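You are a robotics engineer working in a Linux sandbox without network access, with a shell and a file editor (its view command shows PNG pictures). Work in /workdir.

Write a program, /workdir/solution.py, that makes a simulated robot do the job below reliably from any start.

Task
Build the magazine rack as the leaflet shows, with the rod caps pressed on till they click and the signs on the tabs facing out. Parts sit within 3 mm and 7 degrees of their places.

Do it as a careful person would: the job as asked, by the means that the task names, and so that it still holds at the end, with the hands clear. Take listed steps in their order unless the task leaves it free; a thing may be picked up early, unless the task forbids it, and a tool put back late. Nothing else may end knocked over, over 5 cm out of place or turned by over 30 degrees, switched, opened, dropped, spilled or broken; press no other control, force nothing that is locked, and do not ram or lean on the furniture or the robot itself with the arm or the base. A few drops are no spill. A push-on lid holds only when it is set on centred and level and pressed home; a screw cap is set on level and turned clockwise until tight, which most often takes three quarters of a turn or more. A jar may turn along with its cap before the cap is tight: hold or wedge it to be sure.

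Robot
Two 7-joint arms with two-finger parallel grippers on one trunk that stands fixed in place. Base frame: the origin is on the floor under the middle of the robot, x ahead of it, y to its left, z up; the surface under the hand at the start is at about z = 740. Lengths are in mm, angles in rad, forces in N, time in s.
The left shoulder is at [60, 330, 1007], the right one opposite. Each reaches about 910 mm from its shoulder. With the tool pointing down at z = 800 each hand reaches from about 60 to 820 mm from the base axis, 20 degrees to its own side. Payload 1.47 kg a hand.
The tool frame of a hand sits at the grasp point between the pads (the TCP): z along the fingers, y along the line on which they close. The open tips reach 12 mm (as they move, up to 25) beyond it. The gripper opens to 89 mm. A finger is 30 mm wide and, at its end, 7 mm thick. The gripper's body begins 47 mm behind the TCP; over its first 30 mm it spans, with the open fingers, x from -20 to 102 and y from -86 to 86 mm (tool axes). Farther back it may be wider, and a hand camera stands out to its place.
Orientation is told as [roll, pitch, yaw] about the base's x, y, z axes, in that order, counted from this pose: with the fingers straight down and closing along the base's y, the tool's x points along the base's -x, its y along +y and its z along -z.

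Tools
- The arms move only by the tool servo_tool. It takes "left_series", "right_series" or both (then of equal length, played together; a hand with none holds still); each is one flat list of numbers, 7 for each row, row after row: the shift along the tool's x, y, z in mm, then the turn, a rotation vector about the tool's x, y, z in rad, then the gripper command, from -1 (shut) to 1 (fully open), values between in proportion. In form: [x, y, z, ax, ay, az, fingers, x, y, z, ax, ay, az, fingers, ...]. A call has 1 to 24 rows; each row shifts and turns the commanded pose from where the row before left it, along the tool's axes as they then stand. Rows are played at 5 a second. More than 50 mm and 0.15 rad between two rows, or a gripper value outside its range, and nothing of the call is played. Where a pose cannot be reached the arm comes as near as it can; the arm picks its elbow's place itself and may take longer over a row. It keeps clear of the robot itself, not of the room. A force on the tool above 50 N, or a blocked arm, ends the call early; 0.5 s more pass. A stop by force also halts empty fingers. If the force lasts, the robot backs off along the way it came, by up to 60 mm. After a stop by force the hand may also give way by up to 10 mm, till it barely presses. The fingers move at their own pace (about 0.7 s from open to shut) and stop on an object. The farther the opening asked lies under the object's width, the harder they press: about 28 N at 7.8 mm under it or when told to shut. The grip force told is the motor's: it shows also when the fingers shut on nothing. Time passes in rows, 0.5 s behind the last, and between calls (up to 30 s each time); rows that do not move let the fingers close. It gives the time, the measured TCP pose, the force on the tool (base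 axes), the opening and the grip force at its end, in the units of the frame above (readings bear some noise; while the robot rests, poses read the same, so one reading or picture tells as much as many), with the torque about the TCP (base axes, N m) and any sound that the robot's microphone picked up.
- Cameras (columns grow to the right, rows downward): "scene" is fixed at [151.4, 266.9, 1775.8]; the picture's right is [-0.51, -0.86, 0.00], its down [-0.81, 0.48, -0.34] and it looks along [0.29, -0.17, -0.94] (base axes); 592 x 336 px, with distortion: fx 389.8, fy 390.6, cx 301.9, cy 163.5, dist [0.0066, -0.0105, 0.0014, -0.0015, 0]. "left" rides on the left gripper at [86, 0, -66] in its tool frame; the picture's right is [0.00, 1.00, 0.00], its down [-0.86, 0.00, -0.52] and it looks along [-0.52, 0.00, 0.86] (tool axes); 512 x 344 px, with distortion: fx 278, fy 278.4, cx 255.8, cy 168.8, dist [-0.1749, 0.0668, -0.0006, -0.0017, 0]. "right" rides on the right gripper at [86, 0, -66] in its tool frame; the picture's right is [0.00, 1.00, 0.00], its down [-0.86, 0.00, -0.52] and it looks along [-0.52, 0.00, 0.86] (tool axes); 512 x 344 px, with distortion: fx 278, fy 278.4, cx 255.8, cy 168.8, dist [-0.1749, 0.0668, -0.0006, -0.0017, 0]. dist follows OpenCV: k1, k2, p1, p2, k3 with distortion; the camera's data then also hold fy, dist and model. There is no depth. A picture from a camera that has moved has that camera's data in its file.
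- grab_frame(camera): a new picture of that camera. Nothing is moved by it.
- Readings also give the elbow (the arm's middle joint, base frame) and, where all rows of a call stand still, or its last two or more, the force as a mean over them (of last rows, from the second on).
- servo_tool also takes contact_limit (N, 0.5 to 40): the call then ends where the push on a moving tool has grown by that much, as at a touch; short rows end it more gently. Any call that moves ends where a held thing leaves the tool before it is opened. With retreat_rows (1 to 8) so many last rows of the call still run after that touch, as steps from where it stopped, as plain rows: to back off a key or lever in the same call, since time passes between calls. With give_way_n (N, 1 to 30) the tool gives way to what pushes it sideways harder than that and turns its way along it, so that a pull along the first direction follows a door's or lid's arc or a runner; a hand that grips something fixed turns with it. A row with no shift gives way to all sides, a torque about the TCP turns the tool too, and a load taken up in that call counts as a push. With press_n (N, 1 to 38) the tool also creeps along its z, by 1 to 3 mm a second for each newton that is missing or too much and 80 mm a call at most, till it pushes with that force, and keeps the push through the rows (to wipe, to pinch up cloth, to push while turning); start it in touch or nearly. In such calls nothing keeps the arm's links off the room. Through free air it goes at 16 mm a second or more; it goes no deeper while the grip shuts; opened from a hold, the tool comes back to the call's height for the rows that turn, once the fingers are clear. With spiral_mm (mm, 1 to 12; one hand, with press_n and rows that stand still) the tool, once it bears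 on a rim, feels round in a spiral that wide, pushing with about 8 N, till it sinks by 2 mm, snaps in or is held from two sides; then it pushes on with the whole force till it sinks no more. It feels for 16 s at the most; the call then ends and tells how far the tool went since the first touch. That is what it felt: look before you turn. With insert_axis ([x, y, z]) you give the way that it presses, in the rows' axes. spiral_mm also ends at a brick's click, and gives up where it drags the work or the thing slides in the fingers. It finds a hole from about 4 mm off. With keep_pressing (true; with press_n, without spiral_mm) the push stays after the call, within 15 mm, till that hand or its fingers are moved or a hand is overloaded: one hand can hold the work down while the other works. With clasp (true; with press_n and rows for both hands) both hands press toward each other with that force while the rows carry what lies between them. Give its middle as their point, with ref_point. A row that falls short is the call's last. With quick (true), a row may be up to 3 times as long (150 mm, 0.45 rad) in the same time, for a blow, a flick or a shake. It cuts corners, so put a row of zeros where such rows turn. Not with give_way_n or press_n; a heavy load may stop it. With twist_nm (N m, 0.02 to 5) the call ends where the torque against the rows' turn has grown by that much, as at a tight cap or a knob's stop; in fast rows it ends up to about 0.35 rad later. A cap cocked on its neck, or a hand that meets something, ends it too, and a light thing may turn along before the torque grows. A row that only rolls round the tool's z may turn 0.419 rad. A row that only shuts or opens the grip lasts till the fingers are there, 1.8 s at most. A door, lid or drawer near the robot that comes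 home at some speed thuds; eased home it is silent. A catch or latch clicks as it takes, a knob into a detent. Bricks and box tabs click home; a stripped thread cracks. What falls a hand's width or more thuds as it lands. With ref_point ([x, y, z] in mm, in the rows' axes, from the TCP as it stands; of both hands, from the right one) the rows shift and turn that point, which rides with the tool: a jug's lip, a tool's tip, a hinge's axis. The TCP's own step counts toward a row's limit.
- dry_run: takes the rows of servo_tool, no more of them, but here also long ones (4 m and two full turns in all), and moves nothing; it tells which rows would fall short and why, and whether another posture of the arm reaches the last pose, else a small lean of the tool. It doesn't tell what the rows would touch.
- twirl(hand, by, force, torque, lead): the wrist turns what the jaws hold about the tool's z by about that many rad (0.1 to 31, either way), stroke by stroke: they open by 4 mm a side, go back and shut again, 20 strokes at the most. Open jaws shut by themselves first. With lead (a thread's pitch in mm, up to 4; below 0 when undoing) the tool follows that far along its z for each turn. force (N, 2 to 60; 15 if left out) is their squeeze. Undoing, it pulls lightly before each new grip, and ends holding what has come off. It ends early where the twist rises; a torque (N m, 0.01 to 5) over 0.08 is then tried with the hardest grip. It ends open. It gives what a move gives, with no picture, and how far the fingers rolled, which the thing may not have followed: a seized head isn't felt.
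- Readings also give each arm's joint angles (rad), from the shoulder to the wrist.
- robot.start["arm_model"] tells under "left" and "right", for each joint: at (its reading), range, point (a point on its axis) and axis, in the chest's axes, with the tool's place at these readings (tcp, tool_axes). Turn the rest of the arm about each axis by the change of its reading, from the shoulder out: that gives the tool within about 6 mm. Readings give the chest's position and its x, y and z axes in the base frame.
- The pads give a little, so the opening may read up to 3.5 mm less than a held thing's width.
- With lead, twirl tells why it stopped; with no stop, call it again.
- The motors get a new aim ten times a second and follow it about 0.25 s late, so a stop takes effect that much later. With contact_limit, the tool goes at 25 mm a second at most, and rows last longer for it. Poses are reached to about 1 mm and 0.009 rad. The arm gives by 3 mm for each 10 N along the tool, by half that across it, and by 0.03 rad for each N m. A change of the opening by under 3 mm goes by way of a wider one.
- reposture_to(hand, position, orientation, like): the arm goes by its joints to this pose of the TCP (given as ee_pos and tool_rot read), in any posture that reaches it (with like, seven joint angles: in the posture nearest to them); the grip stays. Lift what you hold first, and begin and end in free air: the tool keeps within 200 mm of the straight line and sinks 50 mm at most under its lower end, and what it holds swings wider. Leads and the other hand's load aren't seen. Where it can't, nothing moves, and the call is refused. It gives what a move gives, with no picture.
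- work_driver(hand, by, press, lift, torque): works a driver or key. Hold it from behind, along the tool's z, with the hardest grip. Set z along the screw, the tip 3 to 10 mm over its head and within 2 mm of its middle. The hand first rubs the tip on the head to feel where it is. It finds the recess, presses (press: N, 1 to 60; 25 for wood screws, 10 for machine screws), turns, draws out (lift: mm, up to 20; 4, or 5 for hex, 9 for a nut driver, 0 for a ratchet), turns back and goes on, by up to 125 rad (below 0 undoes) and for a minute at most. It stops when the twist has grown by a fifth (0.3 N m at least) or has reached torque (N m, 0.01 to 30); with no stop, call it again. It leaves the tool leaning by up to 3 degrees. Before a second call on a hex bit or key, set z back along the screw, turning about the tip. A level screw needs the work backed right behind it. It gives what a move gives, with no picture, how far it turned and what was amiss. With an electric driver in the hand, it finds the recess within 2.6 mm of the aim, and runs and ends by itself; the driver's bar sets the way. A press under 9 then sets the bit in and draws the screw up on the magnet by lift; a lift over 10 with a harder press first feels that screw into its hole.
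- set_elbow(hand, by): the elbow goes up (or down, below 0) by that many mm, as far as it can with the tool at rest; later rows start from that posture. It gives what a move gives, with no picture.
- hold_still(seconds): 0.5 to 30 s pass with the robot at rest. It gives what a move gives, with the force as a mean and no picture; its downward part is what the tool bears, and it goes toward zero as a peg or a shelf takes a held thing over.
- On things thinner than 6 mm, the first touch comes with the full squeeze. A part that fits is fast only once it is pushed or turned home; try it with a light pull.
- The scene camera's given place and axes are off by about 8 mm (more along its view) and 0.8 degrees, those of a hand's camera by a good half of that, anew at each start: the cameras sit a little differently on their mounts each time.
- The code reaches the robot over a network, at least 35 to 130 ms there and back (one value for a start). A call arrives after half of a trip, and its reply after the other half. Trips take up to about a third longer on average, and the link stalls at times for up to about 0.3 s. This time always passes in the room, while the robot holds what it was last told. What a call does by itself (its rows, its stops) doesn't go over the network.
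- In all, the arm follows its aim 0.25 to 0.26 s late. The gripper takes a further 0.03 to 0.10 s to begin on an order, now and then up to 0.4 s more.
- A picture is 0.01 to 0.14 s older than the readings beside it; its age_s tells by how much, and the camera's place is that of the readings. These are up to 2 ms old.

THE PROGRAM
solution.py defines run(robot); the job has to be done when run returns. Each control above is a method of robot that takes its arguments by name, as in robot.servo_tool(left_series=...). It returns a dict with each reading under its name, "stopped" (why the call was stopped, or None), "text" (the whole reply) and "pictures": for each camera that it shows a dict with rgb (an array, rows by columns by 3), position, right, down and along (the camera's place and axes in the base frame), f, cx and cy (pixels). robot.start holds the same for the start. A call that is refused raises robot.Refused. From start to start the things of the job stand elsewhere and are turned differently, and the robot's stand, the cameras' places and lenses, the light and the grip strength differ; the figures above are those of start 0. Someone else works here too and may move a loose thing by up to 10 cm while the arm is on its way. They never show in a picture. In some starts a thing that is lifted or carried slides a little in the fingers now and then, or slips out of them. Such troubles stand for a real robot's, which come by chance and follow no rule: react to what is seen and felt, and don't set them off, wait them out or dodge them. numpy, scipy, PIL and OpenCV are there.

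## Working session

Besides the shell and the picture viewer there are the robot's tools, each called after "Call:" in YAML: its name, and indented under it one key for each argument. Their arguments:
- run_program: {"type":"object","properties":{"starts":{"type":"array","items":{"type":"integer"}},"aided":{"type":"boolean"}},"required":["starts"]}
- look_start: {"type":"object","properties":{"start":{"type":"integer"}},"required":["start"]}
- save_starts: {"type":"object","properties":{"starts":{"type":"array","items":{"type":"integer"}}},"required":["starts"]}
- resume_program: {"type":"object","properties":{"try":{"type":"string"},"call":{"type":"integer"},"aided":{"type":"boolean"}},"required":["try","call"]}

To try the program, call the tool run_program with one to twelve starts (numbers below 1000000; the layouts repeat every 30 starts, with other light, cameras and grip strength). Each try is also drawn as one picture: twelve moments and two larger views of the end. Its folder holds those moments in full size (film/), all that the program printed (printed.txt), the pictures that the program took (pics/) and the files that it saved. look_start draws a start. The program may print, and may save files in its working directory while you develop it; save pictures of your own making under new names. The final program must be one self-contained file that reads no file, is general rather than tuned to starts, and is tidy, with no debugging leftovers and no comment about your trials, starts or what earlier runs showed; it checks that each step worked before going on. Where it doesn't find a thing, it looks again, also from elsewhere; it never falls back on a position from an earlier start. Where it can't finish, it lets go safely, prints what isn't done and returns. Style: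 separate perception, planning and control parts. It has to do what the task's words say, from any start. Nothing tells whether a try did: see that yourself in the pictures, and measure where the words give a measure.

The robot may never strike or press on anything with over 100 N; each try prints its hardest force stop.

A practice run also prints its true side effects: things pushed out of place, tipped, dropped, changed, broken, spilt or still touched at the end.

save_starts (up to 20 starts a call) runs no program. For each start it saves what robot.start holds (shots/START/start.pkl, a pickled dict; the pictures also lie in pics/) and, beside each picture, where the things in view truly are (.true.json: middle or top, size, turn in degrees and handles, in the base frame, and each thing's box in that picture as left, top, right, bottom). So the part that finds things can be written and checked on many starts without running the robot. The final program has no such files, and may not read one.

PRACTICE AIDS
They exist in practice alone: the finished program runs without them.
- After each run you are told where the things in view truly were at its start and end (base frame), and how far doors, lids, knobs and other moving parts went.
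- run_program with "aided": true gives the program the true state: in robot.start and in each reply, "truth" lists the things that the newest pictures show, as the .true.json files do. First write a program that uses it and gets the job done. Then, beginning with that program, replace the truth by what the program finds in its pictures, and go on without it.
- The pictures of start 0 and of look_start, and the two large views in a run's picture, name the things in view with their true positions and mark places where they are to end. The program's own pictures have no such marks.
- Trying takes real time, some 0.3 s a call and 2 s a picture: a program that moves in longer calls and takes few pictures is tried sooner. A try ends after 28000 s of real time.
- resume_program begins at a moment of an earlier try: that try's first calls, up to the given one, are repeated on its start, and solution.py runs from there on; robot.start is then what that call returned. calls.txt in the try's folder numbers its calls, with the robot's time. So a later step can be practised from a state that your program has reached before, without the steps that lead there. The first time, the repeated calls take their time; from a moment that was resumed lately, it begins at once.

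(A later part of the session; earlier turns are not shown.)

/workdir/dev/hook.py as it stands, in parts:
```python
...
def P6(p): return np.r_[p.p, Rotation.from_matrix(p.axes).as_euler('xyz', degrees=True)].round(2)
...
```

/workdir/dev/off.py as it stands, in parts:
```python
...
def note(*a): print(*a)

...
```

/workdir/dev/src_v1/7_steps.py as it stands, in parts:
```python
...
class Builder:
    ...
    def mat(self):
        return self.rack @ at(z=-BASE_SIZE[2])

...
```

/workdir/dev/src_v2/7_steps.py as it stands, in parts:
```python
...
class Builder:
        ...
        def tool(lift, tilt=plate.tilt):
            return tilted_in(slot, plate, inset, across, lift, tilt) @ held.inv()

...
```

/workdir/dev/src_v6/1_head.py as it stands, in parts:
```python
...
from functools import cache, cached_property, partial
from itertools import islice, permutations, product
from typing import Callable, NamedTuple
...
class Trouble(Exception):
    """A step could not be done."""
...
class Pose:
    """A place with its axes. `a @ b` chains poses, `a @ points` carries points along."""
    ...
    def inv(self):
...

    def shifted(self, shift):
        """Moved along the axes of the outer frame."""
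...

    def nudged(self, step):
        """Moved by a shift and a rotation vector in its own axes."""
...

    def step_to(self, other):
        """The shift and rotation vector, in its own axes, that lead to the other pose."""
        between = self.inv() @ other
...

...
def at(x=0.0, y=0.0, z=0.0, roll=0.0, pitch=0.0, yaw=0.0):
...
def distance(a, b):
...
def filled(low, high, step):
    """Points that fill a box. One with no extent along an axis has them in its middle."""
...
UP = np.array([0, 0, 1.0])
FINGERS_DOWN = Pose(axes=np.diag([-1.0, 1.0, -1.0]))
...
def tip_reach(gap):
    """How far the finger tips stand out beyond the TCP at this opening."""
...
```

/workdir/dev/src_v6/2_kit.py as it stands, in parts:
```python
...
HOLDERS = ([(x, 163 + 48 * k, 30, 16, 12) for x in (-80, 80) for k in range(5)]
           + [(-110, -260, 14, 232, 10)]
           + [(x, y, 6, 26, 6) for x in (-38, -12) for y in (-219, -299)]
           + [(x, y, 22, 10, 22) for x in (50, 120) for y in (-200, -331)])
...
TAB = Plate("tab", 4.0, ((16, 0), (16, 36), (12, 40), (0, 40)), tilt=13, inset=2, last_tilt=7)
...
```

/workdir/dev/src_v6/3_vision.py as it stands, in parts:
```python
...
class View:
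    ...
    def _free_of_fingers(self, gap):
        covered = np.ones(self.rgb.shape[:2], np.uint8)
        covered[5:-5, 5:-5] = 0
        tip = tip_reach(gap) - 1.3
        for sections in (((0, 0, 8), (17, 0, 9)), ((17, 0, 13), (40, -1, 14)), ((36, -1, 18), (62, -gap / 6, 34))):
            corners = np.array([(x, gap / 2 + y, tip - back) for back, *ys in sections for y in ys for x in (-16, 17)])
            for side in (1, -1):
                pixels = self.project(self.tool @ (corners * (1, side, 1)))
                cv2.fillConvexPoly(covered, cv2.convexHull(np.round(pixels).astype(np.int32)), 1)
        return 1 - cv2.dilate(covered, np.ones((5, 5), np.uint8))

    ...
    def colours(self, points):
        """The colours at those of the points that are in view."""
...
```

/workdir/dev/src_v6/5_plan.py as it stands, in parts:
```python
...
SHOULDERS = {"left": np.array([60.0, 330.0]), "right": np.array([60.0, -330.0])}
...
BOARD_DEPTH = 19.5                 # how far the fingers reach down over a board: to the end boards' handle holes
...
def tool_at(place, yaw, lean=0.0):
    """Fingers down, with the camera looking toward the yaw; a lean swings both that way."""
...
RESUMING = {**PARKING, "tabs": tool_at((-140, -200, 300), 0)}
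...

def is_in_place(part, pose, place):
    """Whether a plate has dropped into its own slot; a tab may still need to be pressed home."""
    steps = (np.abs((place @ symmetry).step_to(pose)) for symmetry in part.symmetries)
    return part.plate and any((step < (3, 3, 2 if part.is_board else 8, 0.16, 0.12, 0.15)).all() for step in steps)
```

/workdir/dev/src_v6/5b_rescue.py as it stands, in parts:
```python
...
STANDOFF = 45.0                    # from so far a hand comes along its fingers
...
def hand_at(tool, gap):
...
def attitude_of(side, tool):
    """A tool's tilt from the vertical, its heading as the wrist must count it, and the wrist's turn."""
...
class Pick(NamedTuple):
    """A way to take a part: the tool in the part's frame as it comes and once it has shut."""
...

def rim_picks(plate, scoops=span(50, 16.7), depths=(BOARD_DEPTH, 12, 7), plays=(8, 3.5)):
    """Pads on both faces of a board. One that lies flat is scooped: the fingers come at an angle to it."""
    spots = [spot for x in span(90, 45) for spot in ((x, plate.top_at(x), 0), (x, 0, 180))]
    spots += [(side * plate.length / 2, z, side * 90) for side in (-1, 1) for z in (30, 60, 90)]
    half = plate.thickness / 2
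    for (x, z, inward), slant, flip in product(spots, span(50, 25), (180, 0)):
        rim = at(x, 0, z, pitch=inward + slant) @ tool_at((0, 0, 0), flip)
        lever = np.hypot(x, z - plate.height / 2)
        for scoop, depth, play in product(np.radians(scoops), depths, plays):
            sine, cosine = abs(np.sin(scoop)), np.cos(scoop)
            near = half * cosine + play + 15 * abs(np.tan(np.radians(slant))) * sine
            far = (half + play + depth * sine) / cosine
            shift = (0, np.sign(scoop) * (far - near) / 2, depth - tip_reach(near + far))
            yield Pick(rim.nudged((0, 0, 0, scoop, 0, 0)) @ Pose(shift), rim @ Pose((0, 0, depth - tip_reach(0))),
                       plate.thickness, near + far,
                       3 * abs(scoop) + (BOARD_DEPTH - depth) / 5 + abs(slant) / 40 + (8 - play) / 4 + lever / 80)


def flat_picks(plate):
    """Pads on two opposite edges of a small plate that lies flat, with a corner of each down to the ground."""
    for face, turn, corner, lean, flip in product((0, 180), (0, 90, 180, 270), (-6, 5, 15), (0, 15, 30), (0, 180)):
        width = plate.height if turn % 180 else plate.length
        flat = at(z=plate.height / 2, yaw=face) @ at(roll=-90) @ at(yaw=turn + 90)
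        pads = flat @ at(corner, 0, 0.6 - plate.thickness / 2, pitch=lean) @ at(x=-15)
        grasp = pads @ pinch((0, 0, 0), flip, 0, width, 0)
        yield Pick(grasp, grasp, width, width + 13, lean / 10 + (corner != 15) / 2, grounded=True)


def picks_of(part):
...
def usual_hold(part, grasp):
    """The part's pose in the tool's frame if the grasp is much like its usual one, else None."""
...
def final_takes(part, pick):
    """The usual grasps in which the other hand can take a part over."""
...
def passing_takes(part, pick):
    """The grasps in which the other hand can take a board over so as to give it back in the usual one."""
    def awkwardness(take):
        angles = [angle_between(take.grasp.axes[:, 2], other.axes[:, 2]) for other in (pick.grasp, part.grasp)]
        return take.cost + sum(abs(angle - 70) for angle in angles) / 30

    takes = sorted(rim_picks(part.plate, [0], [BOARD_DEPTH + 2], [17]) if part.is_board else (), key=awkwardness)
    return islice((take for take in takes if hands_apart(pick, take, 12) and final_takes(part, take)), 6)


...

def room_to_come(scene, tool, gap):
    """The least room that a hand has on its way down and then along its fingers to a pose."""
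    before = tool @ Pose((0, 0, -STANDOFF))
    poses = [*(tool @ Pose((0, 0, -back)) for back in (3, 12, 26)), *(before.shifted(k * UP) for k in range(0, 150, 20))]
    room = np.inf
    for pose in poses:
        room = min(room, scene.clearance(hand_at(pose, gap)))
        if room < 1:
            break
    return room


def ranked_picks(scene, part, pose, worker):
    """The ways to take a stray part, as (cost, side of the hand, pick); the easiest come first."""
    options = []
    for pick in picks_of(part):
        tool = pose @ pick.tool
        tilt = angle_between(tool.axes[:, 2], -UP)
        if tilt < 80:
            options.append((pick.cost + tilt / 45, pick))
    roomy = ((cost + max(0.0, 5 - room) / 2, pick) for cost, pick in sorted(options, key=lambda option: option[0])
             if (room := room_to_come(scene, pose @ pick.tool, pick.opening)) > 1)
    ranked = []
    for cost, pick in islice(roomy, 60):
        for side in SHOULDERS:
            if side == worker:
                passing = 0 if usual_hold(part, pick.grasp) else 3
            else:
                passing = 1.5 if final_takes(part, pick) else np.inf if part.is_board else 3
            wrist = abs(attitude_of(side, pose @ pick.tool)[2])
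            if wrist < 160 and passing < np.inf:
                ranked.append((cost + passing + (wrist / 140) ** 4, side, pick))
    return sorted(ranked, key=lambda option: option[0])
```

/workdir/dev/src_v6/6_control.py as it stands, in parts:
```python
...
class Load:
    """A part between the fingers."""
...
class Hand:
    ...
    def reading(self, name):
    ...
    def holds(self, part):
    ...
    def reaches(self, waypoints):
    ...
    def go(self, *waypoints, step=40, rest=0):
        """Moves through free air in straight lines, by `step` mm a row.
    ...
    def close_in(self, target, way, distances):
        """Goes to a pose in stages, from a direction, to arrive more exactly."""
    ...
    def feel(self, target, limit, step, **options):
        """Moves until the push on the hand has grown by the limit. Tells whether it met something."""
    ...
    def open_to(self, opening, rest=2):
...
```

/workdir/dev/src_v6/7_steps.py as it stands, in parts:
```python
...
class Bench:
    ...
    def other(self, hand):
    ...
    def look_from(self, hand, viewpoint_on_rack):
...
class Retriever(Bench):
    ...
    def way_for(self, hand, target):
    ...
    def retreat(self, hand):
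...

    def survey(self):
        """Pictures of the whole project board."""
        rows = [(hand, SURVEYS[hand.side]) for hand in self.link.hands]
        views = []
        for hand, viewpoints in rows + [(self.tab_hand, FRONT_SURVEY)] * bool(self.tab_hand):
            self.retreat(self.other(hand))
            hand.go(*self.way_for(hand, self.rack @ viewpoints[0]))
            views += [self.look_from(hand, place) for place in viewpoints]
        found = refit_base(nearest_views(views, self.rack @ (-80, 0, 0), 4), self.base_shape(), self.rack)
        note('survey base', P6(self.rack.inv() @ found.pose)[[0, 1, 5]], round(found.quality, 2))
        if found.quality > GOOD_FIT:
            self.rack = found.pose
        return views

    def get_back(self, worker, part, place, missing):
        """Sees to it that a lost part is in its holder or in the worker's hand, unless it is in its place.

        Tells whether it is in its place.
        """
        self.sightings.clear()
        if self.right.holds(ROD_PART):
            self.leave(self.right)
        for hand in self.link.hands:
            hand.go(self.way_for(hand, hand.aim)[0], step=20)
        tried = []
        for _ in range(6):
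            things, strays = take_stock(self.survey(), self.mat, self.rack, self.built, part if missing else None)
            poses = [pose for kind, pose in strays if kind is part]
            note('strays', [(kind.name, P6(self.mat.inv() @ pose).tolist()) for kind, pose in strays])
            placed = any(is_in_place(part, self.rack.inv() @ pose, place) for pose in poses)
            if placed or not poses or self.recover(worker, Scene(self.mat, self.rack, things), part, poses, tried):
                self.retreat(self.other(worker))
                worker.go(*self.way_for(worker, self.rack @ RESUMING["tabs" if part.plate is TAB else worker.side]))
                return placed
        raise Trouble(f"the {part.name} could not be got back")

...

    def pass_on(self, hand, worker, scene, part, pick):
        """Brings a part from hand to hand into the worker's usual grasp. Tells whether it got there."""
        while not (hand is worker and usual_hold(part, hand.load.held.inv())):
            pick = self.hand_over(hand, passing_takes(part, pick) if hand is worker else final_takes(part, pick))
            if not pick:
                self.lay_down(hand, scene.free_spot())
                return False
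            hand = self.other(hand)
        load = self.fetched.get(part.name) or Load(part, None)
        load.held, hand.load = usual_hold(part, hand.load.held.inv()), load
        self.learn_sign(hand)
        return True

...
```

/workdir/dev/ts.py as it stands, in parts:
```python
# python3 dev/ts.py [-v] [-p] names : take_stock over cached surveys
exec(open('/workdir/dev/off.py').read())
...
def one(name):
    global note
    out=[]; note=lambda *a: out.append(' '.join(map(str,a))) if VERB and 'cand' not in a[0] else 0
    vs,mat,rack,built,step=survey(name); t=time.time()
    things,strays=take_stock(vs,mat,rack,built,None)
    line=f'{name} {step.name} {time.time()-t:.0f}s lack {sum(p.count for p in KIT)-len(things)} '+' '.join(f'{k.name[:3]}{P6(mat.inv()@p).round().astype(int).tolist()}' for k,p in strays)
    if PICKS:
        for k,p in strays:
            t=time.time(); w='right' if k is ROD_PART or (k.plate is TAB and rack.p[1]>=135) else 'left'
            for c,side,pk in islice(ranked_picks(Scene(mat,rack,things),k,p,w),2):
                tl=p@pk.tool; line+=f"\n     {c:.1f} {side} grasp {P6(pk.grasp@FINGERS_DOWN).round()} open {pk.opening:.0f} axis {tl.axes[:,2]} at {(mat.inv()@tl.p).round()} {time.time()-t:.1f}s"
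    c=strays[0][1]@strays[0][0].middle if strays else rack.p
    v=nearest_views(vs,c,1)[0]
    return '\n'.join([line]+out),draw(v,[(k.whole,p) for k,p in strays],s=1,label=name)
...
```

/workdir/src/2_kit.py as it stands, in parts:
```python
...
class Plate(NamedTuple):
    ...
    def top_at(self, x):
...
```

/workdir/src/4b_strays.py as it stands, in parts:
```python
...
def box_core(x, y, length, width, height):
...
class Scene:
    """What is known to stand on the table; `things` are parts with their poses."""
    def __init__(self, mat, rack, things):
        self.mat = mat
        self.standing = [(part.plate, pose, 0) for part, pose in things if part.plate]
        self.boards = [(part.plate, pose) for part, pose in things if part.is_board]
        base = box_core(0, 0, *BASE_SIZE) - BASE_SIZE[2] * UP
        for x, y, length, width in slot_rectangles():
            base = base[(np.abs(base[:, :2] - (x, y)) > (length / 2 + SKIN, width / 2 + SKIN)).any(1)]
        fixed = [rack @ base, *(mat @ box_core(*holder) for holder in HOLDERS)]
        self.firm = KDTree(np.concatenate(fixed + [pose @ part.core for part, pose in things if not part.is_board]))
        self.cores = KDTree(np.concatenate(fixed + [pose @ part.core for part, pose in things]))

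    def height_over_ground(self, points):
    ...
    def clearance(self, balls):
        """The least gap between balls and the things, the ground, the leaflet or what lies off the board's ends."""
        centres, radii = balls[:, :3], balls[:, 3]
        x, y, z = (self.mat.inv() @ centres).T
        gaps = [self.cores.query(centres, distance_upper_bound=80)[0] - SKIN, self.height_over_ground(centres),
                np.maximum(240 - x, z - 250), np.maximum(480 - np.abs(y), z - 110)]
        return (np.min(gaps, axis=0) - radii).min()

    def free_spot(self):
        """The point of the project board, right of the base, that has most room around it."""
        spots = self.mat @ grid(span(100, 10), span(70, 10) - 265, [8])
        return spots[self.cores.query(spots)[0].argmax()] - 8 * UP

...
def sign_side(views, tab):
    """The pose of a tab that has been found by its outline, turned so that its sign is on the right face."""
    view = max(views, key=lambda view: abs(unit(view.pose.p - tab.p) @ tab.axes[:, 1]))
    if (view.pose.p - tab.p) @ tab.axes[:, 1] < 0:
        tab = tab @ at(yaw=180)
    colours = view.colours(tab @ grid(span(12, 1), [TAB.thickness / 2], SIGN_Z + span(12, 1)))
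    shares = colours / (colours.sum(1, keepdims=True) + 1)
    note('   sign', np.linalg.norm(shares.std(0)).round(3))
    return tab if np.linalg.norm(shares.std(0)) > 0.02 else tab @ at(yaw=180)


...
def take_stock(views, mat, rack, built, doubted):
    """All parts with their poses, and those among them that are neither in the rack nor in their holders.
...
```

View /workdir/start0/pics/000_scene.png

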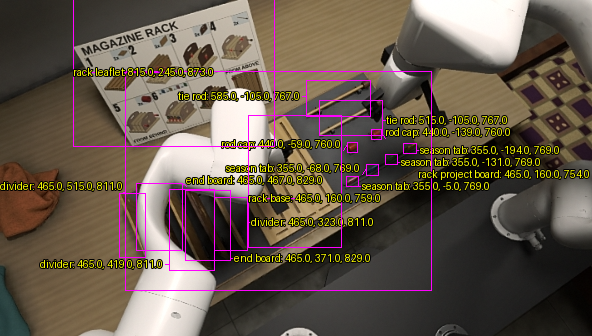

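```bash
cd /workdir; python3 - <<'EOF'
f='src/4b_strays.py'; s=open(f).read()
s=s.replace("np.maximum(240 - x, z - 250), np.maximum(480 - np.abs(y), z - 110)]","np.maximum(190 + 0.4 * z - 0.9 * x, z - 260), np.maximum(480 - np.abs(y), z - 110)]")
open(f,'w').write(s)
f='src/1_head.py'; s=open(f).read()
s=s.replace("from itertools import islice, permutations, product","from heapq import heappop, heappush\nfrom itertools import islice, product")
open(f,'w').write(s)
f='src/5b_rescue.py'; s=open(f).read()
a=s.index('def rim_picks'); b=s.index('def flat_picks')
s=s[:a]+'''@cache
def rim_picks(plate, scoops=(0, -12, 12, -25, 25, -38, 38, -50, 50), bites=(BOARD_DEPTH, 12, 7), plays=(8, 3.5)):
    """Pads on both faces of a board. One that lies flat is scooped: the fingers come at an angle to it."""
    spots = [spot for x in (0, -45, 45, -80, 80, -112, 112) for spot in ((x, plate.top_at(x), 0), (x, 0, 180))]
    spots += [(side * plate.length / 2, z, side * 90) for side in (-1, 1) for z in (25, 45, 65, 85, 105)]
    half, picks = plate.thickness / 2, []
    for (x, z, inward), flip in product(spots, (180, 0)):
        lever = np.hypot(x, z - plate.height / 2)
        for slant in (0, -25, 25, -50, 50) + (-60, 60, -70, 70) * (abs(inward) == 90):
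            rim = at(x, 0, z, pitch=inward + slant) @ tool_at((0, 0, 0), flip)
            askew, square = abs(np.sin(np.radians(slant))), np.cos(np.radians(slant))
            for scoop, bite, play in product(np.radians(scoops), bites, plays):
                sine, cosine, depth = abs(np.sin(scoop)), np.cos(scoop), (bite - 12 * askew) / square
                near = half * cosine + play + 15 * askew / square * sine
                far = (half + play + (depth + 15 * askew / square) * sine) / cosine
                shift = (0, np.sign(scoop) * (far - near) / 2, depth - tip_reach(near + far))
                cost = 3 * abs(scoop) + (BOARD_DEPTH - bite) / 5 + abs(slant) / 40 + (8 - play) / 4 + lever / 80
                if near + far < 70:
                    picks.append(Pick(rim.nudged((0, 0, 0, scoop, 0, 0)) @ Pose(shift),
                                      rim @ Pose((0, 0, depth - tip_reach(0))), plate.thickness, near + far, cost))
    return picks


'''+s[b:]
s=s.replace("rim_picks(part.plate, [0], [BOARD_DEPTH + 2], [17])","rim_picks(part.plate, (0,), (BOARD_DEPTH + 2,), (17,))")
a=s.index('def room_to_come')
s=s[:a]+'''def room_to_come(scene, tool, gap):
    """The least room that a hand has on its way down and then along its fingers to a pose."""
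    before = tool @ Pose((0, 0, -STANDOFF))
    room = np.inf
    for pose in chain((tool @ Pose((0, 0, -back)) for back in (3, 12, 26)),
                      (before.shifted(height * UP) for height in range(0, 150, 20))):
        room = min(room, scene.clearance(hand_at(pose, gap)))
        if room < 1:
            break
    return room


def passing_cost(part, pick, side, worker):
    """What it takes to get a part from this grasp into the worker's usual one."""
    if side == worker:
        return 0 if usual_hold(part, pick.grasp) else 3
    return 1.5 if final_takes(part, pick) else np.inf if part.is_board else 3


def ranked_picks(scene, part, poses, worker):
    """The ways to take a stray part, as (side of the hand, the part's pose, pick); the easiest come first."""
    queue = []
    for pose, pick in product(poses, picks_of(part)):
        tilt = np.arccos(np.clip(-pose.axes[2] @ pick.tool.axes[:, 2], -1, 1))
        if tilt < 1.4:
            heappush(queue, (pick.cost + 1.3 * tilt + tilt ** 2, len(queue), "", pose, pick))
    while queue:
        cost, number, side, pose, pick = heappop(queue)
        if side:
            note('   option', round(cost, 1))
            yield side, pose, pick
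        elif (room := room_to_come(scene, pose @ pick.tool, pick.opening)) > 1:
            for side in SHOULDERS:
                wrist = abs(attitude_of(side, pose @ pick.tool)[2])
                if wrist < 160 and (passing := passing_cost(part, pick, side, worker)) < np.inf:
                    heappush(queue, (cost + max(0.0, 5 - room) / 2 + passing + (wrist / 140) ** 4,
                                     number, side, pose, pick))


def is_near(tool, others, shift, turn):
    return any(distance(tool, other) < shift and np.abs(tool.axes - other.axes).max() < turn for other in others)


'''
open(f,'w').write(s)
f='src/1_head.py'; s=open(f).read()
s=s.replace("import islice, product","import chain, islice, product")
open(f,'w').write(s)
f='dev/ts.py'; s=open(f).read()
s=s.replace("for c,side,pk in islice(ranked_picks(Scene(mat,rack,things),k,p,w),2):","old=[]\n            for side,_,pk in islice(ranked_picks(Scene(mat,rack,things),k,[p],w),60):\n                if is_near(p@pk.tool,old,40,.14) or len(old)>3: continue\n                old.append(p@pk.tool); c=pk.cost")
open(f,'w').write(s)
EOF
time python3 dev/ts.py -p 032_start0_160 032_start2_{174,266} 032_start6_{280,71,135} 032_start3_126 031_start{0,2,3}_* | sed 's/  */ /g'
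```

```text
032_start0_160 divider 2 26s lack 0 div[12, -1, 20, -22, 0, 0]
 2.1 left grasp [ 0. 0. 130. 0. 0. 180.] open 32 axis [ 0. 0.05 -1. ] at [ 12. 40. 141.] 1.4s
 1.4 left grasp [ 0. 0. 130. 0. 0. 180.] open 26 axis [ 0. -0.17 -0.98] at [ 12. 45. 141.] 1.6s
 2.8 left grasp [ 0. 0. 130. 0. 0. 180.] open 40 axis [ 0. 0.28 -0.96] at [ 12. 35. 137.] 1.9s
 3.4 left grasp [ 0. 0. 130. 0. 0. 180.] open 50 axis [ 0. 0.47 -0.88] at [ 12. 31. 131.] 3.4s
032_start2_174 divider 2 27s lack 0 div[8, 171, 17, -22, 0, 0]
 0.0 left grasp [ 0. 0. 136. 0. 0. 180.] open 22 axis [-0. -0.37 -0.93] at [ 8. 222. 144.] 1.2s
 1.4 left grasp [ 0. 0. 130. 0. 0. 180.] open 26 axis [-0. -0.17 -0.99] at [ 8. 217. 139.] 1.3s
 1.6 left grasp [-45. 0. 130. 0. 0. 180.] open 26 axis [-0. -0.17 -0.99] at [-37. 217. 139.] 7.3s
 1.6 left grasp [ 45. 0. 130. 0. 0. 180.] open 26 axis [-0. -0.17 -0.99] at [ 53. 217. 139.] 8.2s
032_start2_266 divider 2 48s lack 1 div[22, 141, 2, -29, 0, 0]
 2.2 right grasp [-133. 0. 49. -0. 65. 180.] open 22 axis [ 0.91 -0.2 -0.37] at [-112. 165. 45.] 6.8s
 2.8 right grasp [-133. 0. 69. -0. 65. 180.] open 29 axis [ 0.89 -0.02 -0.46] at [-111. 171. 64.] 8.5s
 3.5 right grasp [-133. 0. 69. -0. 65. 180.] open 36 axis [ 0.82 0.18 -0.54] at [-109. 167. 65.] 10.4s
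 4.8 right grasp [-131. 0. 72. 0. 40. 180.] open 62 axis [ 0.5 0.24 -0.83] at [-102. 163. 62.] 11.7s
032_start6_280 divider 3 25s lack 0 div[17, -43, 20, -23, 0, 0]
 2.1 left grasp [ 0. 0. 130. 0. 0. 180.] open 32 axis [ 0. 0.03 -1. ] at [ 17. 1. 140.] 0.3s
 0.0 left grasp [ 0. 0. 136. 0. 0. 180.] open 22 axis [ 0. -0.39 -0.92] at [ 17. 11. 146.] 0.4s
 1.4 left grasp [ 0. 0. 130. 0. 0. 180.] open 26 axis [ 0. -0.19 -0.98] at [ 17. 5. 141.] 0.5s
 2.8 left grasp [ 0. 0. 130. 0. 0. 180.] open 40 axis [-0. 0.26 -0.97] at [ 17. -4. 137.] 0.8s
032_start6_71 divider 1 25s lack 0 div[3, 163, 13, -24, 0, 0]
 2.9 left grasp [ 0. 0. 138. 0. 0. 180.] open 25 axis [-0. -0.21 -0.98] at [ 3. 214. 141.] 1.4s
 3.3 left grasp [ 0. 0. 143. 0. 0. 180.] open 22 axis [-0. -0.4 -0.91] at [ 3. 220. 144.] 4.1s
 2.9 right grasp [-131. 0. 32. 0. -40. 0.] open 22 axis [ 0.64 -0.31 -0.7 ] at [-128. 176. 43.] 7.2s
 2.3 right grasp [-133. 0. 29. -0. 65. 180.] open 22 axis [ 0.91 -0.17 -0.39] at [-130. 174. 40.] 9.5s
032_start6_135 divider 1 21s lack 0 div[-3, 146, 11, -20, 5, -17]
 2.1 left grasp [ 0. 0. 130. 0. 0. 180.] open 32 axis [-0.06 0.1 -0.99] at [ 17. 179. 133.] 0.2s
 2.8 left grasp [ 0. 0. 130. 0. 0. 180.] open 40 axis [ 0.01 0.32 -0.95] at [ 16. 175. 129.] 0.6s
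 3.9 left grasp [ 0. 0. 143. 0. 0. 180.] open 24 axis [-0.12 -0.11 -0.99] at [ 21. 186. 146.] 1.4s
 3.4 left grasp [ 0. 0. 130. 0. 0. 180.] open 50 axis [ 0.07 0.5 -0.86] at [ 14. 171. 123.] 1.8s
032_start3_126 divider 2 28s lack 0 div[0, 167, 18, 81, 0, 0]
 5.7 right grasp [-138. 0. 25. 0. -90. 0.] open 41 axis [ 0.64 -0.12 -0.76] at [-124. 145. 38.] 17.7s
 6.4 right grasp [-141. 0. 32. 0. -65. 0.] open 50 axis [ 0.58 0.15 -0.8 ] at [-127. 144. 40.] 18.4s
 5.7 right grasp [-141. 0. 38. 180. -65. 180.] open 40 axis [ 0.71 -0.43 -0.56] at [-133. 128. 39.] 20.6s
 6.1 right grasp [-143. 0. 25. 0. -90. 0.] open 30 axis [ 0.79 -0.1 -0.61] at [-136. 144. 37.] 20.8s
031_start0_50 divider 1 24s lack 0 div[12, 38, 21, -81, 0, 0]
 3.6 right grasp [-130. 0. 85. -180. 90. 0.] open 40 axis [ 0.79 0.1 -0.61] at [-111. 120. 45.] 9.2s
 2.9 right grasp [-130. 0. 85. -180. 90. 0.] open 32 axis [ 0.9 0.07 -0.42] at [-116. 121. 42.] 9.8s
 4.2 right grasp [-130. 0. 85. -180. 90. 0.] open 50 axis [ 0.64 0.12 -0.76] at [-103. 120. 47.] 12.8s
 5.0 right grasp [-141. 0. 92. -0. 65. 180.] open 33 axis [ 0.82 -0.31 -0.48] at [-126. 126. 46.] 23.8s
031_start2_158 end board 2 25s lack 0 end[13, 86, 19, 24, 0, 0]
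 -1.0 left grasp [ 0. 0. 166. 0. 0. 180.] open 22 axis [-0. 0.4 -0.91] at [ 13. 19. 171.] 1.1s
 -1.0 left grasp [ 0. 0. 166. 0. 0. -0.] open 22 axis [-0. 0.4 -0.91] at [ 13. 19. 171.] 1.1s
 1.6 left grasp [ 0. 0. 166. 0. 0. 180.] open 26 axis [-0. 0.2 -0.98] at [ 13. 22. 171.] 1.2s
 2.3 left grasp [ 0. 0. 166. 0. 0. 180.] open 32 axis [-0. -0.02 -1. ] at [ 13. 27. 171.] 1.3s
031_start3_126 end board 1 96s lack 3 end[14, -248, 35, -90, 2, 2] rod[50, -350, 20, -18, 3, 0]
 3.6 right grasp [-130. 0. 85. -180. 90. 0.] open 40 axis [ 0.76 0.03 -0.65] at [-111. -167. 51.] 18.5s
 4.2 right grasp [-130. 0. 85. -180. 90. 0.] open 50 axis [ 0.61 0.02 -0.79] at [-103. -166. 52.] 19.5s
 2.9 right grasp [-130. 0. 85. -180. 90. 0.] open 32 axis [ 0.89 0.03 -0.46] at [-116. -167. 48.] 19.8s
 2.9 right grasp [-130. 0. 45. -180. 90. 0.] open 32 axis [ 0.89 0.03 -0.46] at [-115. -207. 47.] 20.5s
multiprocessing/pool.py:48: UserWarning: Gimbal lock detected. Setting third angle to zero since it is not possible to uniquely determine all angles.
  return list(map(*args))
multiprocessing/pool.py:48: UserWarning: Gimbal lock detected. Setting third angle to zero since it is not possible to uniquely determine all angles.
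  return list(map(*args))
numpy/_core/_methods.py:222: RuntimeWarning: Degrees of freedom <= 0 for slice
  ret = _var(a, axis=axis, dtype=dtype, out=out, ddof=ddof,
numpy/_core/_methods.py:180: RuntimeWarning: invalid value encountered in divide
  arrmean = um.true_divide(arrmean, div, out=arrmean,
numpy/_core/_methods.py:211: RuntimeWarning: invalid value encountered in divide
  ret = um.true_divide(

real	5m51.672s
user	9m45.837s
sys	0m5.028s
```

```bash
cd /workdir; python3 - <<'EOF'
f='src/4b_strays.py'; s=open(f).read()
s=s.replace('''        fixed = [rack @ base, *(mat @ box_core(*holder) for holder in HOLDERS)]
        self.firm = KDTree(np.concatenate(fixed + [pose @ part.core for part, pose in things if not part.is_board]))
        self.cores = KDTree(np.concatenate(fixed + [pose @ part.core for part, pose in things]))
''','''        fixed = np.concatenate([rack @ base, *(mat @ box_core(*holder) for holder in HOLDERS)])
        cores = [fixed, *(pose @ part.core for part, pose in things)]
        self.firm = KDTree(np.concatenate([fixed, *(pose @ part.core for part, pose in things if not part.is_board)]))
        self.cores = KDTree(np.concatenate(cores))
        self.owners = np.repeat(np.arange(len(cores)), [len(core) for core in cores])
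''')
s=s.replace('''    def free_spot(self):''','''    def count_between(self, tool, gap):
        """How many parts there are between the open fingers."""
        tip = tip_reach(gap)
        apart, index = self.cores.query(tool @ filled((-15, -gap / 2, tip - 45), (15, gap / 2, tip + 2), 3), 1, 0, 2, 3)
        return np.count_nonzero(np.unique(self.owners[index[apart < 3]]))

    def free_spot(self):''').replace("tool @ filled((-15, -gap / 2, tip - 45), (15, gap / 2, tip + 2), 3), 1, 0, 2, 3)","between, distance_upper_bound=3)").replace('''        tip = tip_reach(gap)
        apart''','''        between = tool @ filled((-15, -gap / 2, tip_reach(gap) - 45), (15, gap / 2, tip_reach(gap) + 2), 3)
        apart''')
s=s.replace('''    shares = colours / (colours.sum(1, keepdims=True) + 1)
    note('   sign', np.linalg.norm(shares.std(0)).round(3))
    return tab if np.linalg.norm(shares.std(0)) > 0.02 else tab @ at(yaw=180)''','''    variety = np.linalg.norm((colours / (colours.sum(1, keepdims=True) + 1)).std(0)) if len(colours) else 0
    note('   sign', round(variety, 3))
    return tab if variety > 0.02 else tab @ at(yaw=180)''')
open(f,'w').write(s)
f='src/5b_rescue.py'; s=open(f).read()
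s=s.replace('''    """The least room that a hand has on its way down and then along its fingers to a pose."""''','''    """The least room that a hand has on its way down and then along its fingers, to take one part alone."""''')
s=s.replace('''        if room < 1:
            break
    return room
''','''        if room < 1:
            return 0
    return room if scene.count_between(tool, gap) < 2 else 0
''')
open(f,'w').write(s)
f='src/5_plan.py'; s=open(f).read()
a=s.index('def is_in_place')
s=s[:a]+'''def stands_in_slot(tab, place):
    """Whether a tab has slid into its own slot; it may still need to be pressed home."""
    return (np.abs(place.step_to(tab)) < (3, 3, 8, 0.16, 0.12, 0.15)).all()


'''
open(f,'w').write(s)
f='src/7_steps.py'; s=open(f).read()
s=s.replace('''    def survey(self):
        """Pictures of the whole project board."""''','''    def survey(self, aside):
        """Pictures of the whole project board, from places that are shifted aside by so much."""''')
s=s.replace("views += [self.look_from(hand, place) for place in viewpoints]\n        found","views += [self.look_from(hand, place.shifted(aside)) for place in viewpoints]\n        found")
a=s.index('        tried = []\n'); b=s.index('    def pass_on')
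s=s[:a]+'''        tried, shifts = [], [(0, 0, 0), (40, 35, 0), (15, -35, 40)]
        for _ in range(8):
            things, strays = take_stock(self.survey(shifts[0]), self.mat, self.rack, self.built, missing and part)
            poses = [pose for kind, pose in strays if kind is part]
            note('strays', [(kind.name, P6(self.mat.inv() @ pose).tolist()) for kind, pose in strays])
            if not poses and sum(kind is part for kind, _ in things) < part.count:
                shifts.pop(0)
                if not shifts:
                    raise Trouble(f"the {part.name} is nowhere to be seen")
                continue
            placed = part.plate is TAB and any(stands_in_slot(pose, self.rack @ place) for pose in poses)
            if placed or not poses or self.recover(worker, Scene(self.mat, self.rack, things), part, poses, tried):
                self.retreat(self.other(worker))
                worker.go(*self.way_for(worker, self.rack @ RESUMING["tabs" if part.plate is TAB else worker.side]))
                return placed
        raise Trouble(f"the {part.name} could not be got back")

    def recover(self, worker, scene, part, poses, tried):
        """One try at a stray part, in a way not tried yet. Tells whether the worker has it in its usual grasp."""
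        beyond = {side: [] for side in SHOULDERS}
        for side, pose, pick in islice(ranked_picks(scene, part, poses, worker.side), 1500):
            hand, tool = getattr(self, side), pose @ pick.tool
            if is_near(tool, tried, 8, 0.2) or is_near(tool, beyond[side], 30, 0.12):
                continue
            if hand.reaches([*self.way_for(hand, tool @ at(z=-STANDOFF)), tool @ at(z=-STANDOFF), tool]):
                note('pick', side, 'after', sum(map(len, beyond.values())), 'grasp', P6(pick.grasp @ FINGERS_DOWN).round(), 'open', round(pick.opening), 'axis', tool.axes[:, 2], 'at', (self.mat.inv() @ tool.p).round())
                tried.append(tool)
                self.retreat(self.other(hand))
                return self.pick_up(hand, part, pose, pick) and self.pass_on(hand, worker, scene, part, pick)
            beyond[side].append(tool)
        note('beyond', sum(map(len, beyond.values())))
        raise Trouble(f"the {part.name} lies where the fingers cannot get at it")

    def pick_up(self, hand, part, pose, pick):
        """Takes a stray part and lifts it free. Tells whether it is held."""
        tool = pose @ pick.tool
        before = tool @ at(z=-STANDOFF)
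        hand.opening = pick.opening
        hand.go(*self.way_for(hand, before))
        if hand.feel(before, limit=6, step=8):
            note('pick blocked early', P6(before.inv() @ hand.pose))
            return False
        hand.close_in(tool @ at(z=-25), -tool.axes[:, 2], (10,))
        met = hand.feel(tool @ at(z=4 * pick.grounded), limit=4, step=2)
        note('pick in', met, P6(tool.inv() @ hand.pose), hand.reading('wrist_force'))
        if pick.grounded:
            tool = hand.aim @ at(z=hand.aim.step_to(hand.pose)[2] - 2.2)
            hand.go(tool)
        hand.open_to(0, rest=4)
        held = at(z=hand.pose.step_to(tool)[2]) @ pick.grasp.inv()
        note('pick shut', hand.gap, hand.reading('wrist_force'))
        sunk = (pose @ part.core)[:, 2].min() - (hand.pose @ held @ part.core)[:, 2].min()
        for lift in (20, max(sunk, 0) + 10):
            if hand.gap > pick.width - 3.5:
                stopped = hand.feel(hand.aim.shifted(lift * UP), limit=15, step=5)
                note('pick lifted', round(lift), stopped, hand.gap, hand.reading('wrist_force'), hand.reading('torque'))
        if hand.holds(pick):
            hand.load = Load(part._replace(width=pick.width, opening=pick.opening), held)
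            return True
        if hand.gap > pick.width:
            hand.feel(tool, limit=5, step=5)
        hand.open_to(pick.opening)
        hand.feel(hand.aim @ at(z=-STANDOFF), limit=10, step=5)
        return False

'''+s[b:]
open(f,'w').write(s)
EOF
./build.sh "ONLY=('base','divider','end board','tab'); DROP=dict(parts=('tab',),p=0.5,rows=(1,30),seed=1)"
```

```text
(no output)
```

Call:
run_program:
  starts: [0,2,3,4]

```text
start 0: the program ran to its end; ended at 1038 s after 678 calls; force stops 1, the hardest at 50 N; side effects: none; picture: runs/033_start0/film.png
truly, at the start (base frame, mm): end board middle [465.0, 467.0, 829.0], turned -90.0 degrees; divider middle [465.0, 515.0, 811.0], turned -90.0 degrees; divider middle [465.0, 419.0, 811.0], turned -90.0 degrees; divider middle [465.0, 323.0, 811.0], turned -90.0 degrees; end board middle [465.0, 371.0, 829.0], turned -90.0 degrees; tie rod middle [515.0, -105.0, 767.0], turned 0.0 degrees; tie rod middle [585.0, -105.0, 767.0], turned 0.0 degrees; season tab middle [355.0, -131.0, 769.0], turned -90.0 degrees; season tab middle [355.0, -5.0, 769.0], turned -90.0 degrees; season tab middle [355.0, -194.0, 769.0], turned -90.0 degrees; season tab middle [355.0, -68.0, 769.0], turned -90.0 degrees; rod cap middle [440.0, -59.0, 760.0], turned -90.0 degrees; rod cap middle [440.0, -139.0, 760.0], turned -90.0 degrees; rack base middle [465.0, 160.0, 759.0], turned -90.0 degrees; rack project board middle [465.0, 160.0, 754.0], turned -90.0 degrees; rack leaflet middle [815.0, 245.0, 873.0], turned -100.0 degrees
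truly, at the end (base frame, mm): end board middle [476.0, 244.0, 839.0], turned -90.0 degrees; divider middle [476.0, 118.0, 821.0], turned -90.0 degrees; divider middle [476.0, 202.0, 821.0], turned -90.0 degrees; divider middle [476.0, 160.0, 821.0], turned -90.0 degrees; end board middle [476.0, 76.0, 839.0], turned -90.0 degrees; tie rod middle [515.0, -105.0, 767.0], turned 0.0 degrees; tie rod middle [585.0, -105.0, 767.0], turned 0.0 degrees; season tab middle [331.0, 223.0, 779.0], turned -90.0 degrees; season tab middle [331.0, 181.0, 779.0], turned -90.0 degrees; season tab middle [396.0, -95.0, 751.0], turned -90.0 degrees; season tab middle [355.0, -68.0, 769.0], turned -90.0 degrees; rod cap middle [440.0, -59.0, 760.0], turned -90.0 degrees; rod cap middle [440.0, -139.0, 760.0], turned -90.0 degrees; rack base middle [465.0, 160.0, 759.0], turned -90.0 degrees; rack project board middle [465.0, 160.0, 754.0], turned -90.0 degrees
Looking again, since the green tab has left the fingers.
Looking again, since the pink tab has left the fingers.
Looking again, since the yellow tab has left the fingers.
Looking again, since the yellow tab has left the fingers.
solution.py:1822: UserWarning: Gimbal lock detected. Setting third angle to zero since it is not possible to uniquely determine all angles.
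  if placed or not poses or self.recover(worker, Scene(self.mat, self.rack, things), part, poses, tried):
Stopped at: yellow tab, since the right hand did not get through: out of reach.
Not done: yellow tab, blue tab

start 2: the program ran to its end; ended at 438 s after 292 calls; force stops 0; side effects: none; picture: runs/033_start2/film.png
truly, at the start (base frame, mm): end board middle [465.0, 417.0, 829.0], turned -90.0 degrees; divider middle [465.0, 465.0, 811.0], turned -90.0 degrees; divider middle [465.0, 369.0, 811.0], turned -90.0 degrees; divider middle [465.0, 273.0, 811.0], turned -90.0 degrees; end board middle [465.0, 321.0, 829.0], turned -90.0 degrees; tie rod middle [516.0, -155.0, 767.0], turned 0.0 degrees; tie rod middle [586.0, -155.0, 767.0], turned 0.0 degrees; season tab middle [355.0, -181.0, 769.0], turned -90.0 degrees; season tab middle [355.0, -55.0, 769.0], turned -90.0 degrees; season tab middle [355.0, -244.0, 769.0], turned -90.0 degrees; season tab middle [355.0, -118.0, 769.0], turned -90.0 degrees; rod cap middle [440.0, -109.0, 760.0], turned -90.0 degrees; rod cap middle [440.0, -189.0, 760.0], turned -90.0 degrees; rack base middle [465.0, 110.0, 759.0], turned -90.0 degrees; rack project board middle [465.0, 110.0, 754.0], turned -90.0 degrees; rack leaflet middle [792.0, 68.0, 873.0], turned -87.0 degrees
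truly, at the end (base frame, mm): end board middle [476.0, 194.0, 839.0], turned -90.0 degrees; divider middle [476.0, 68.0, 821.0], turned -90.0 degrees; divider middle [476.0, 110.0, 821.0], turned -90.0 degrees; divider middle [477.0, 152.0, 821.0], turned -90.0 degrees; end board middle [476.0, 26.0, 839.0], turned -90.0 degrees; tie rod middle [515.0, -155.0, 767.0], turned 0.0 degrees; tie rod middle [585.0, -155.0, 767.0], turned 0.0 degrees; season tab middle [331.0, 173.0, 779.0], turned -90.0 degrees; season tab middle [355.0, -55.0, 769.0], turned -90.0 degrees; season tab middle [355.0, -244.0, 769.0], turned -90.0 degrees; season tab middle [355.0, -118.0, 769.0], turned -90.0 degrees; rod cap middle [440.0, -109.0, 760.0], turned -90.0 degrees; rod cap middle [440.0, -189.0, 760.0], turned -90.0 degrees; rack base middle [465.0, 110.0, 759.0], turned -90.0 degrees; rack project board middle [465.0, 110.0, 754.0], turned -90.0 degrees
Looking again, since the green tab has left the fingers.
Looking again, since the green tab has left the fingers.
Stopped at: green tab, since the green tab lies where the fingers cannot get at it.
Not done: green tab, pink tab, yellow tab, blue tab

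start 3: the program ran to its end; ended at 749 s after 443 calls; force stops 0; side effects: none; picture: runs/033_start3/film.png
truly, at the start (base frame, mm): end board middle [465.0, 367.0, 829.0], turned -90.0 degrees; divider middle [465.0, 415.0, 811.0], turned -90.0 degrees; divider middle [465.0, 319.0, 811.0], turned -90.0 degrees; divider middle [465.0, 223.0, 811.0], turned -90.0 degrees; end board middle [465.0, 271.0, 829.0], turned -90.0 degrees; tie rod middle [516.0, -205.0, 767.0], turned 0.0 degrees; tie rod middle [586.0, -205.0, 767.0], turned 0.0 degrees; season tab middle [355.0, -231.0, 769.0], turned -90.0 degrees; season tab middle [355.0, -105.0, 769.0], turned -90.0 degrees; season tab middle [355.0, -294.0, 769.0], turned -90.0 degrees; season tab middle [355.0, -168.0, 769.0], turned -90.0 degrees; rod cap middle [440.0, -159.0, 760.0], turned -90.0 degrees; rod cap middle [440.0, -239.0, 760.0], turned -90.0 degrees; rack base middle [465.0, 60.0, 759.0], turned -90.0 degrees; rack project board middle [465.0, 60.0, 754.0], turned -90.0 degrees; rack leaflet middle [784.0, 187.0, 873.0], turned -93.0 degrees
truly, at the end (base frame, mm): end board middle [476.0, -24.0, 839.0], turned -90.0 degrees; divider middle [476.0, 18.0, 821.0], turned -90.0 degrees; divider middle [476.0, 102.0, 821.0], turned -90.0 degrees; divider middle [476.0, 60.0, 821.0], turned -90.0 degrees; end board middle [476.0, 144.0, 839.0], turned -90.0 degrees; tie rod middle [515.0, -205.0, 767.0], turned 0.0 degrees; tie rod middle [585.0, -205.0, 767.0], turned 0.0 degrees; season tab middle [406.0, -205.0, 751.0], turned -90.0 degrees; season tab middle [355.0, -105.0, 769.0], turned -90.0 degrees; season tab middle [355.0, -294.0, 769.0], turned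 -90.0 degrees; season tab middle [355.0, -168.0, 769.0], turned -90.0 degrees; rod cap middle [440.0, -159.0, 760.0], turned -90.0 degrees; rod cap middle [440.0, -239.0, 760.0], turned -90.0 degrees; rack base middle [465.0, 60.0, 759.0], turned -90.0 degrees; rack project board middle [465.0, 60.0, 754.0], turned -90.0 degrees
Looking again, since the green tab has left the fingers.
solution.py:1822: UserWarning: Gimbal lock detected. Setting third angle to zero since it is not possible to uniquely determine all angles.
  if placed or not poses or self.recover(worker, Scene(self.mat, self.rack, things), part, poses, tried):
Looking again, since the green tab has left the fingers.
Stopped at: green tab, since the left hand did not get through: out of reach.
Not done: green tab, pink tab, yellow tab, blue tab

start 4: the program ran to its end; ended at 265 s after 156 calls; force stops 0; side effects: none; picture: runs/033_start4/film.png
truly, at the start (base frame, mm): end board middle [465.0, 317.0, 829.0], turned -90.0 degrees; divider middle [465.0, 365.0, 811.0], turned -90.0 degrees; divider middle [465.0, 269.0, 811.0], turned -90.0 degrees; divider middle [465.0, 173.0, 811.0], turned -90.0 degrees; end board middle [465.0, 221.0, 829.0], turned -90.0 degrees; tie rod middle [516.0, -255.0, 767.0], turned 0.0 degrees; tie rod middle [586.0, -255.0, 767.0], turned 0.0 degrees; season tab middle [355.0, -281.0, 769.0], turned -90.0 degrees; season tab middle [355.0, -155.0, 769.0], turned -90.0 degrees; season tab middle [355.0, -344.0, 769.0], turned -90.0 degrees; season tab middle [355.0, -218.0, 769.0], turned -90.0 degrees; rod cap middle [440.0, -209.0, 760.0], turned -90.0 degrees; rod cap middle [440.0, -289.0, 760.0], turned -90.0 degrees; rack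 base middle [465.0, 10.0, 759.0], turned -90.0 degrees; rack project board middle [465.0, 10.0, 754.0], turned -90.0 degrees
truly, at the end (base frame, mm): end board middle [465.0, 317.0, 829.0], turned -90.0 degrees; divider middle [476.0, -76.0, 772.0], turned 93.0 degrees; divider middle [477.0, 52.0, 821.0], turned -90.0 degrees; divider middle [465.0, 173.0, 811.0], turned -90.0 degrees; end board middle [465.0, 221.0, 829.0], turned -90.0 degrees; tie rod middle [516.0, -255.0, 767.0], turned 0.0 degrees; tie rod middle [586.0, -255.0, 767.0], turned 0.0 degrees; season tab middle [355.0, -281.0, 769.0], turned -90.0 degrees; season tab middle [355.0, -155.0, 769.0], turned -90.0 degrees; season tab middle [355.0, -344.0, 769.0], turned -90.0 degrees; season tab middle [355.0, -218.0, 769.0], turned -90.0 degrees; rod cap middle [440.0, -209.0, 760.0], turned -90.0 degrees; rod cap middle [440.0, -289.0, 760.0], turned -90.0 degrees
Looking again, since the divider has left the fingers.
Stopped at: divider 2, since the divider is nowhere to be seen.
Not done: divider 2, divider 3, end board 1, end board 2, green tab, pink tab, yellow tab, blue tab
```

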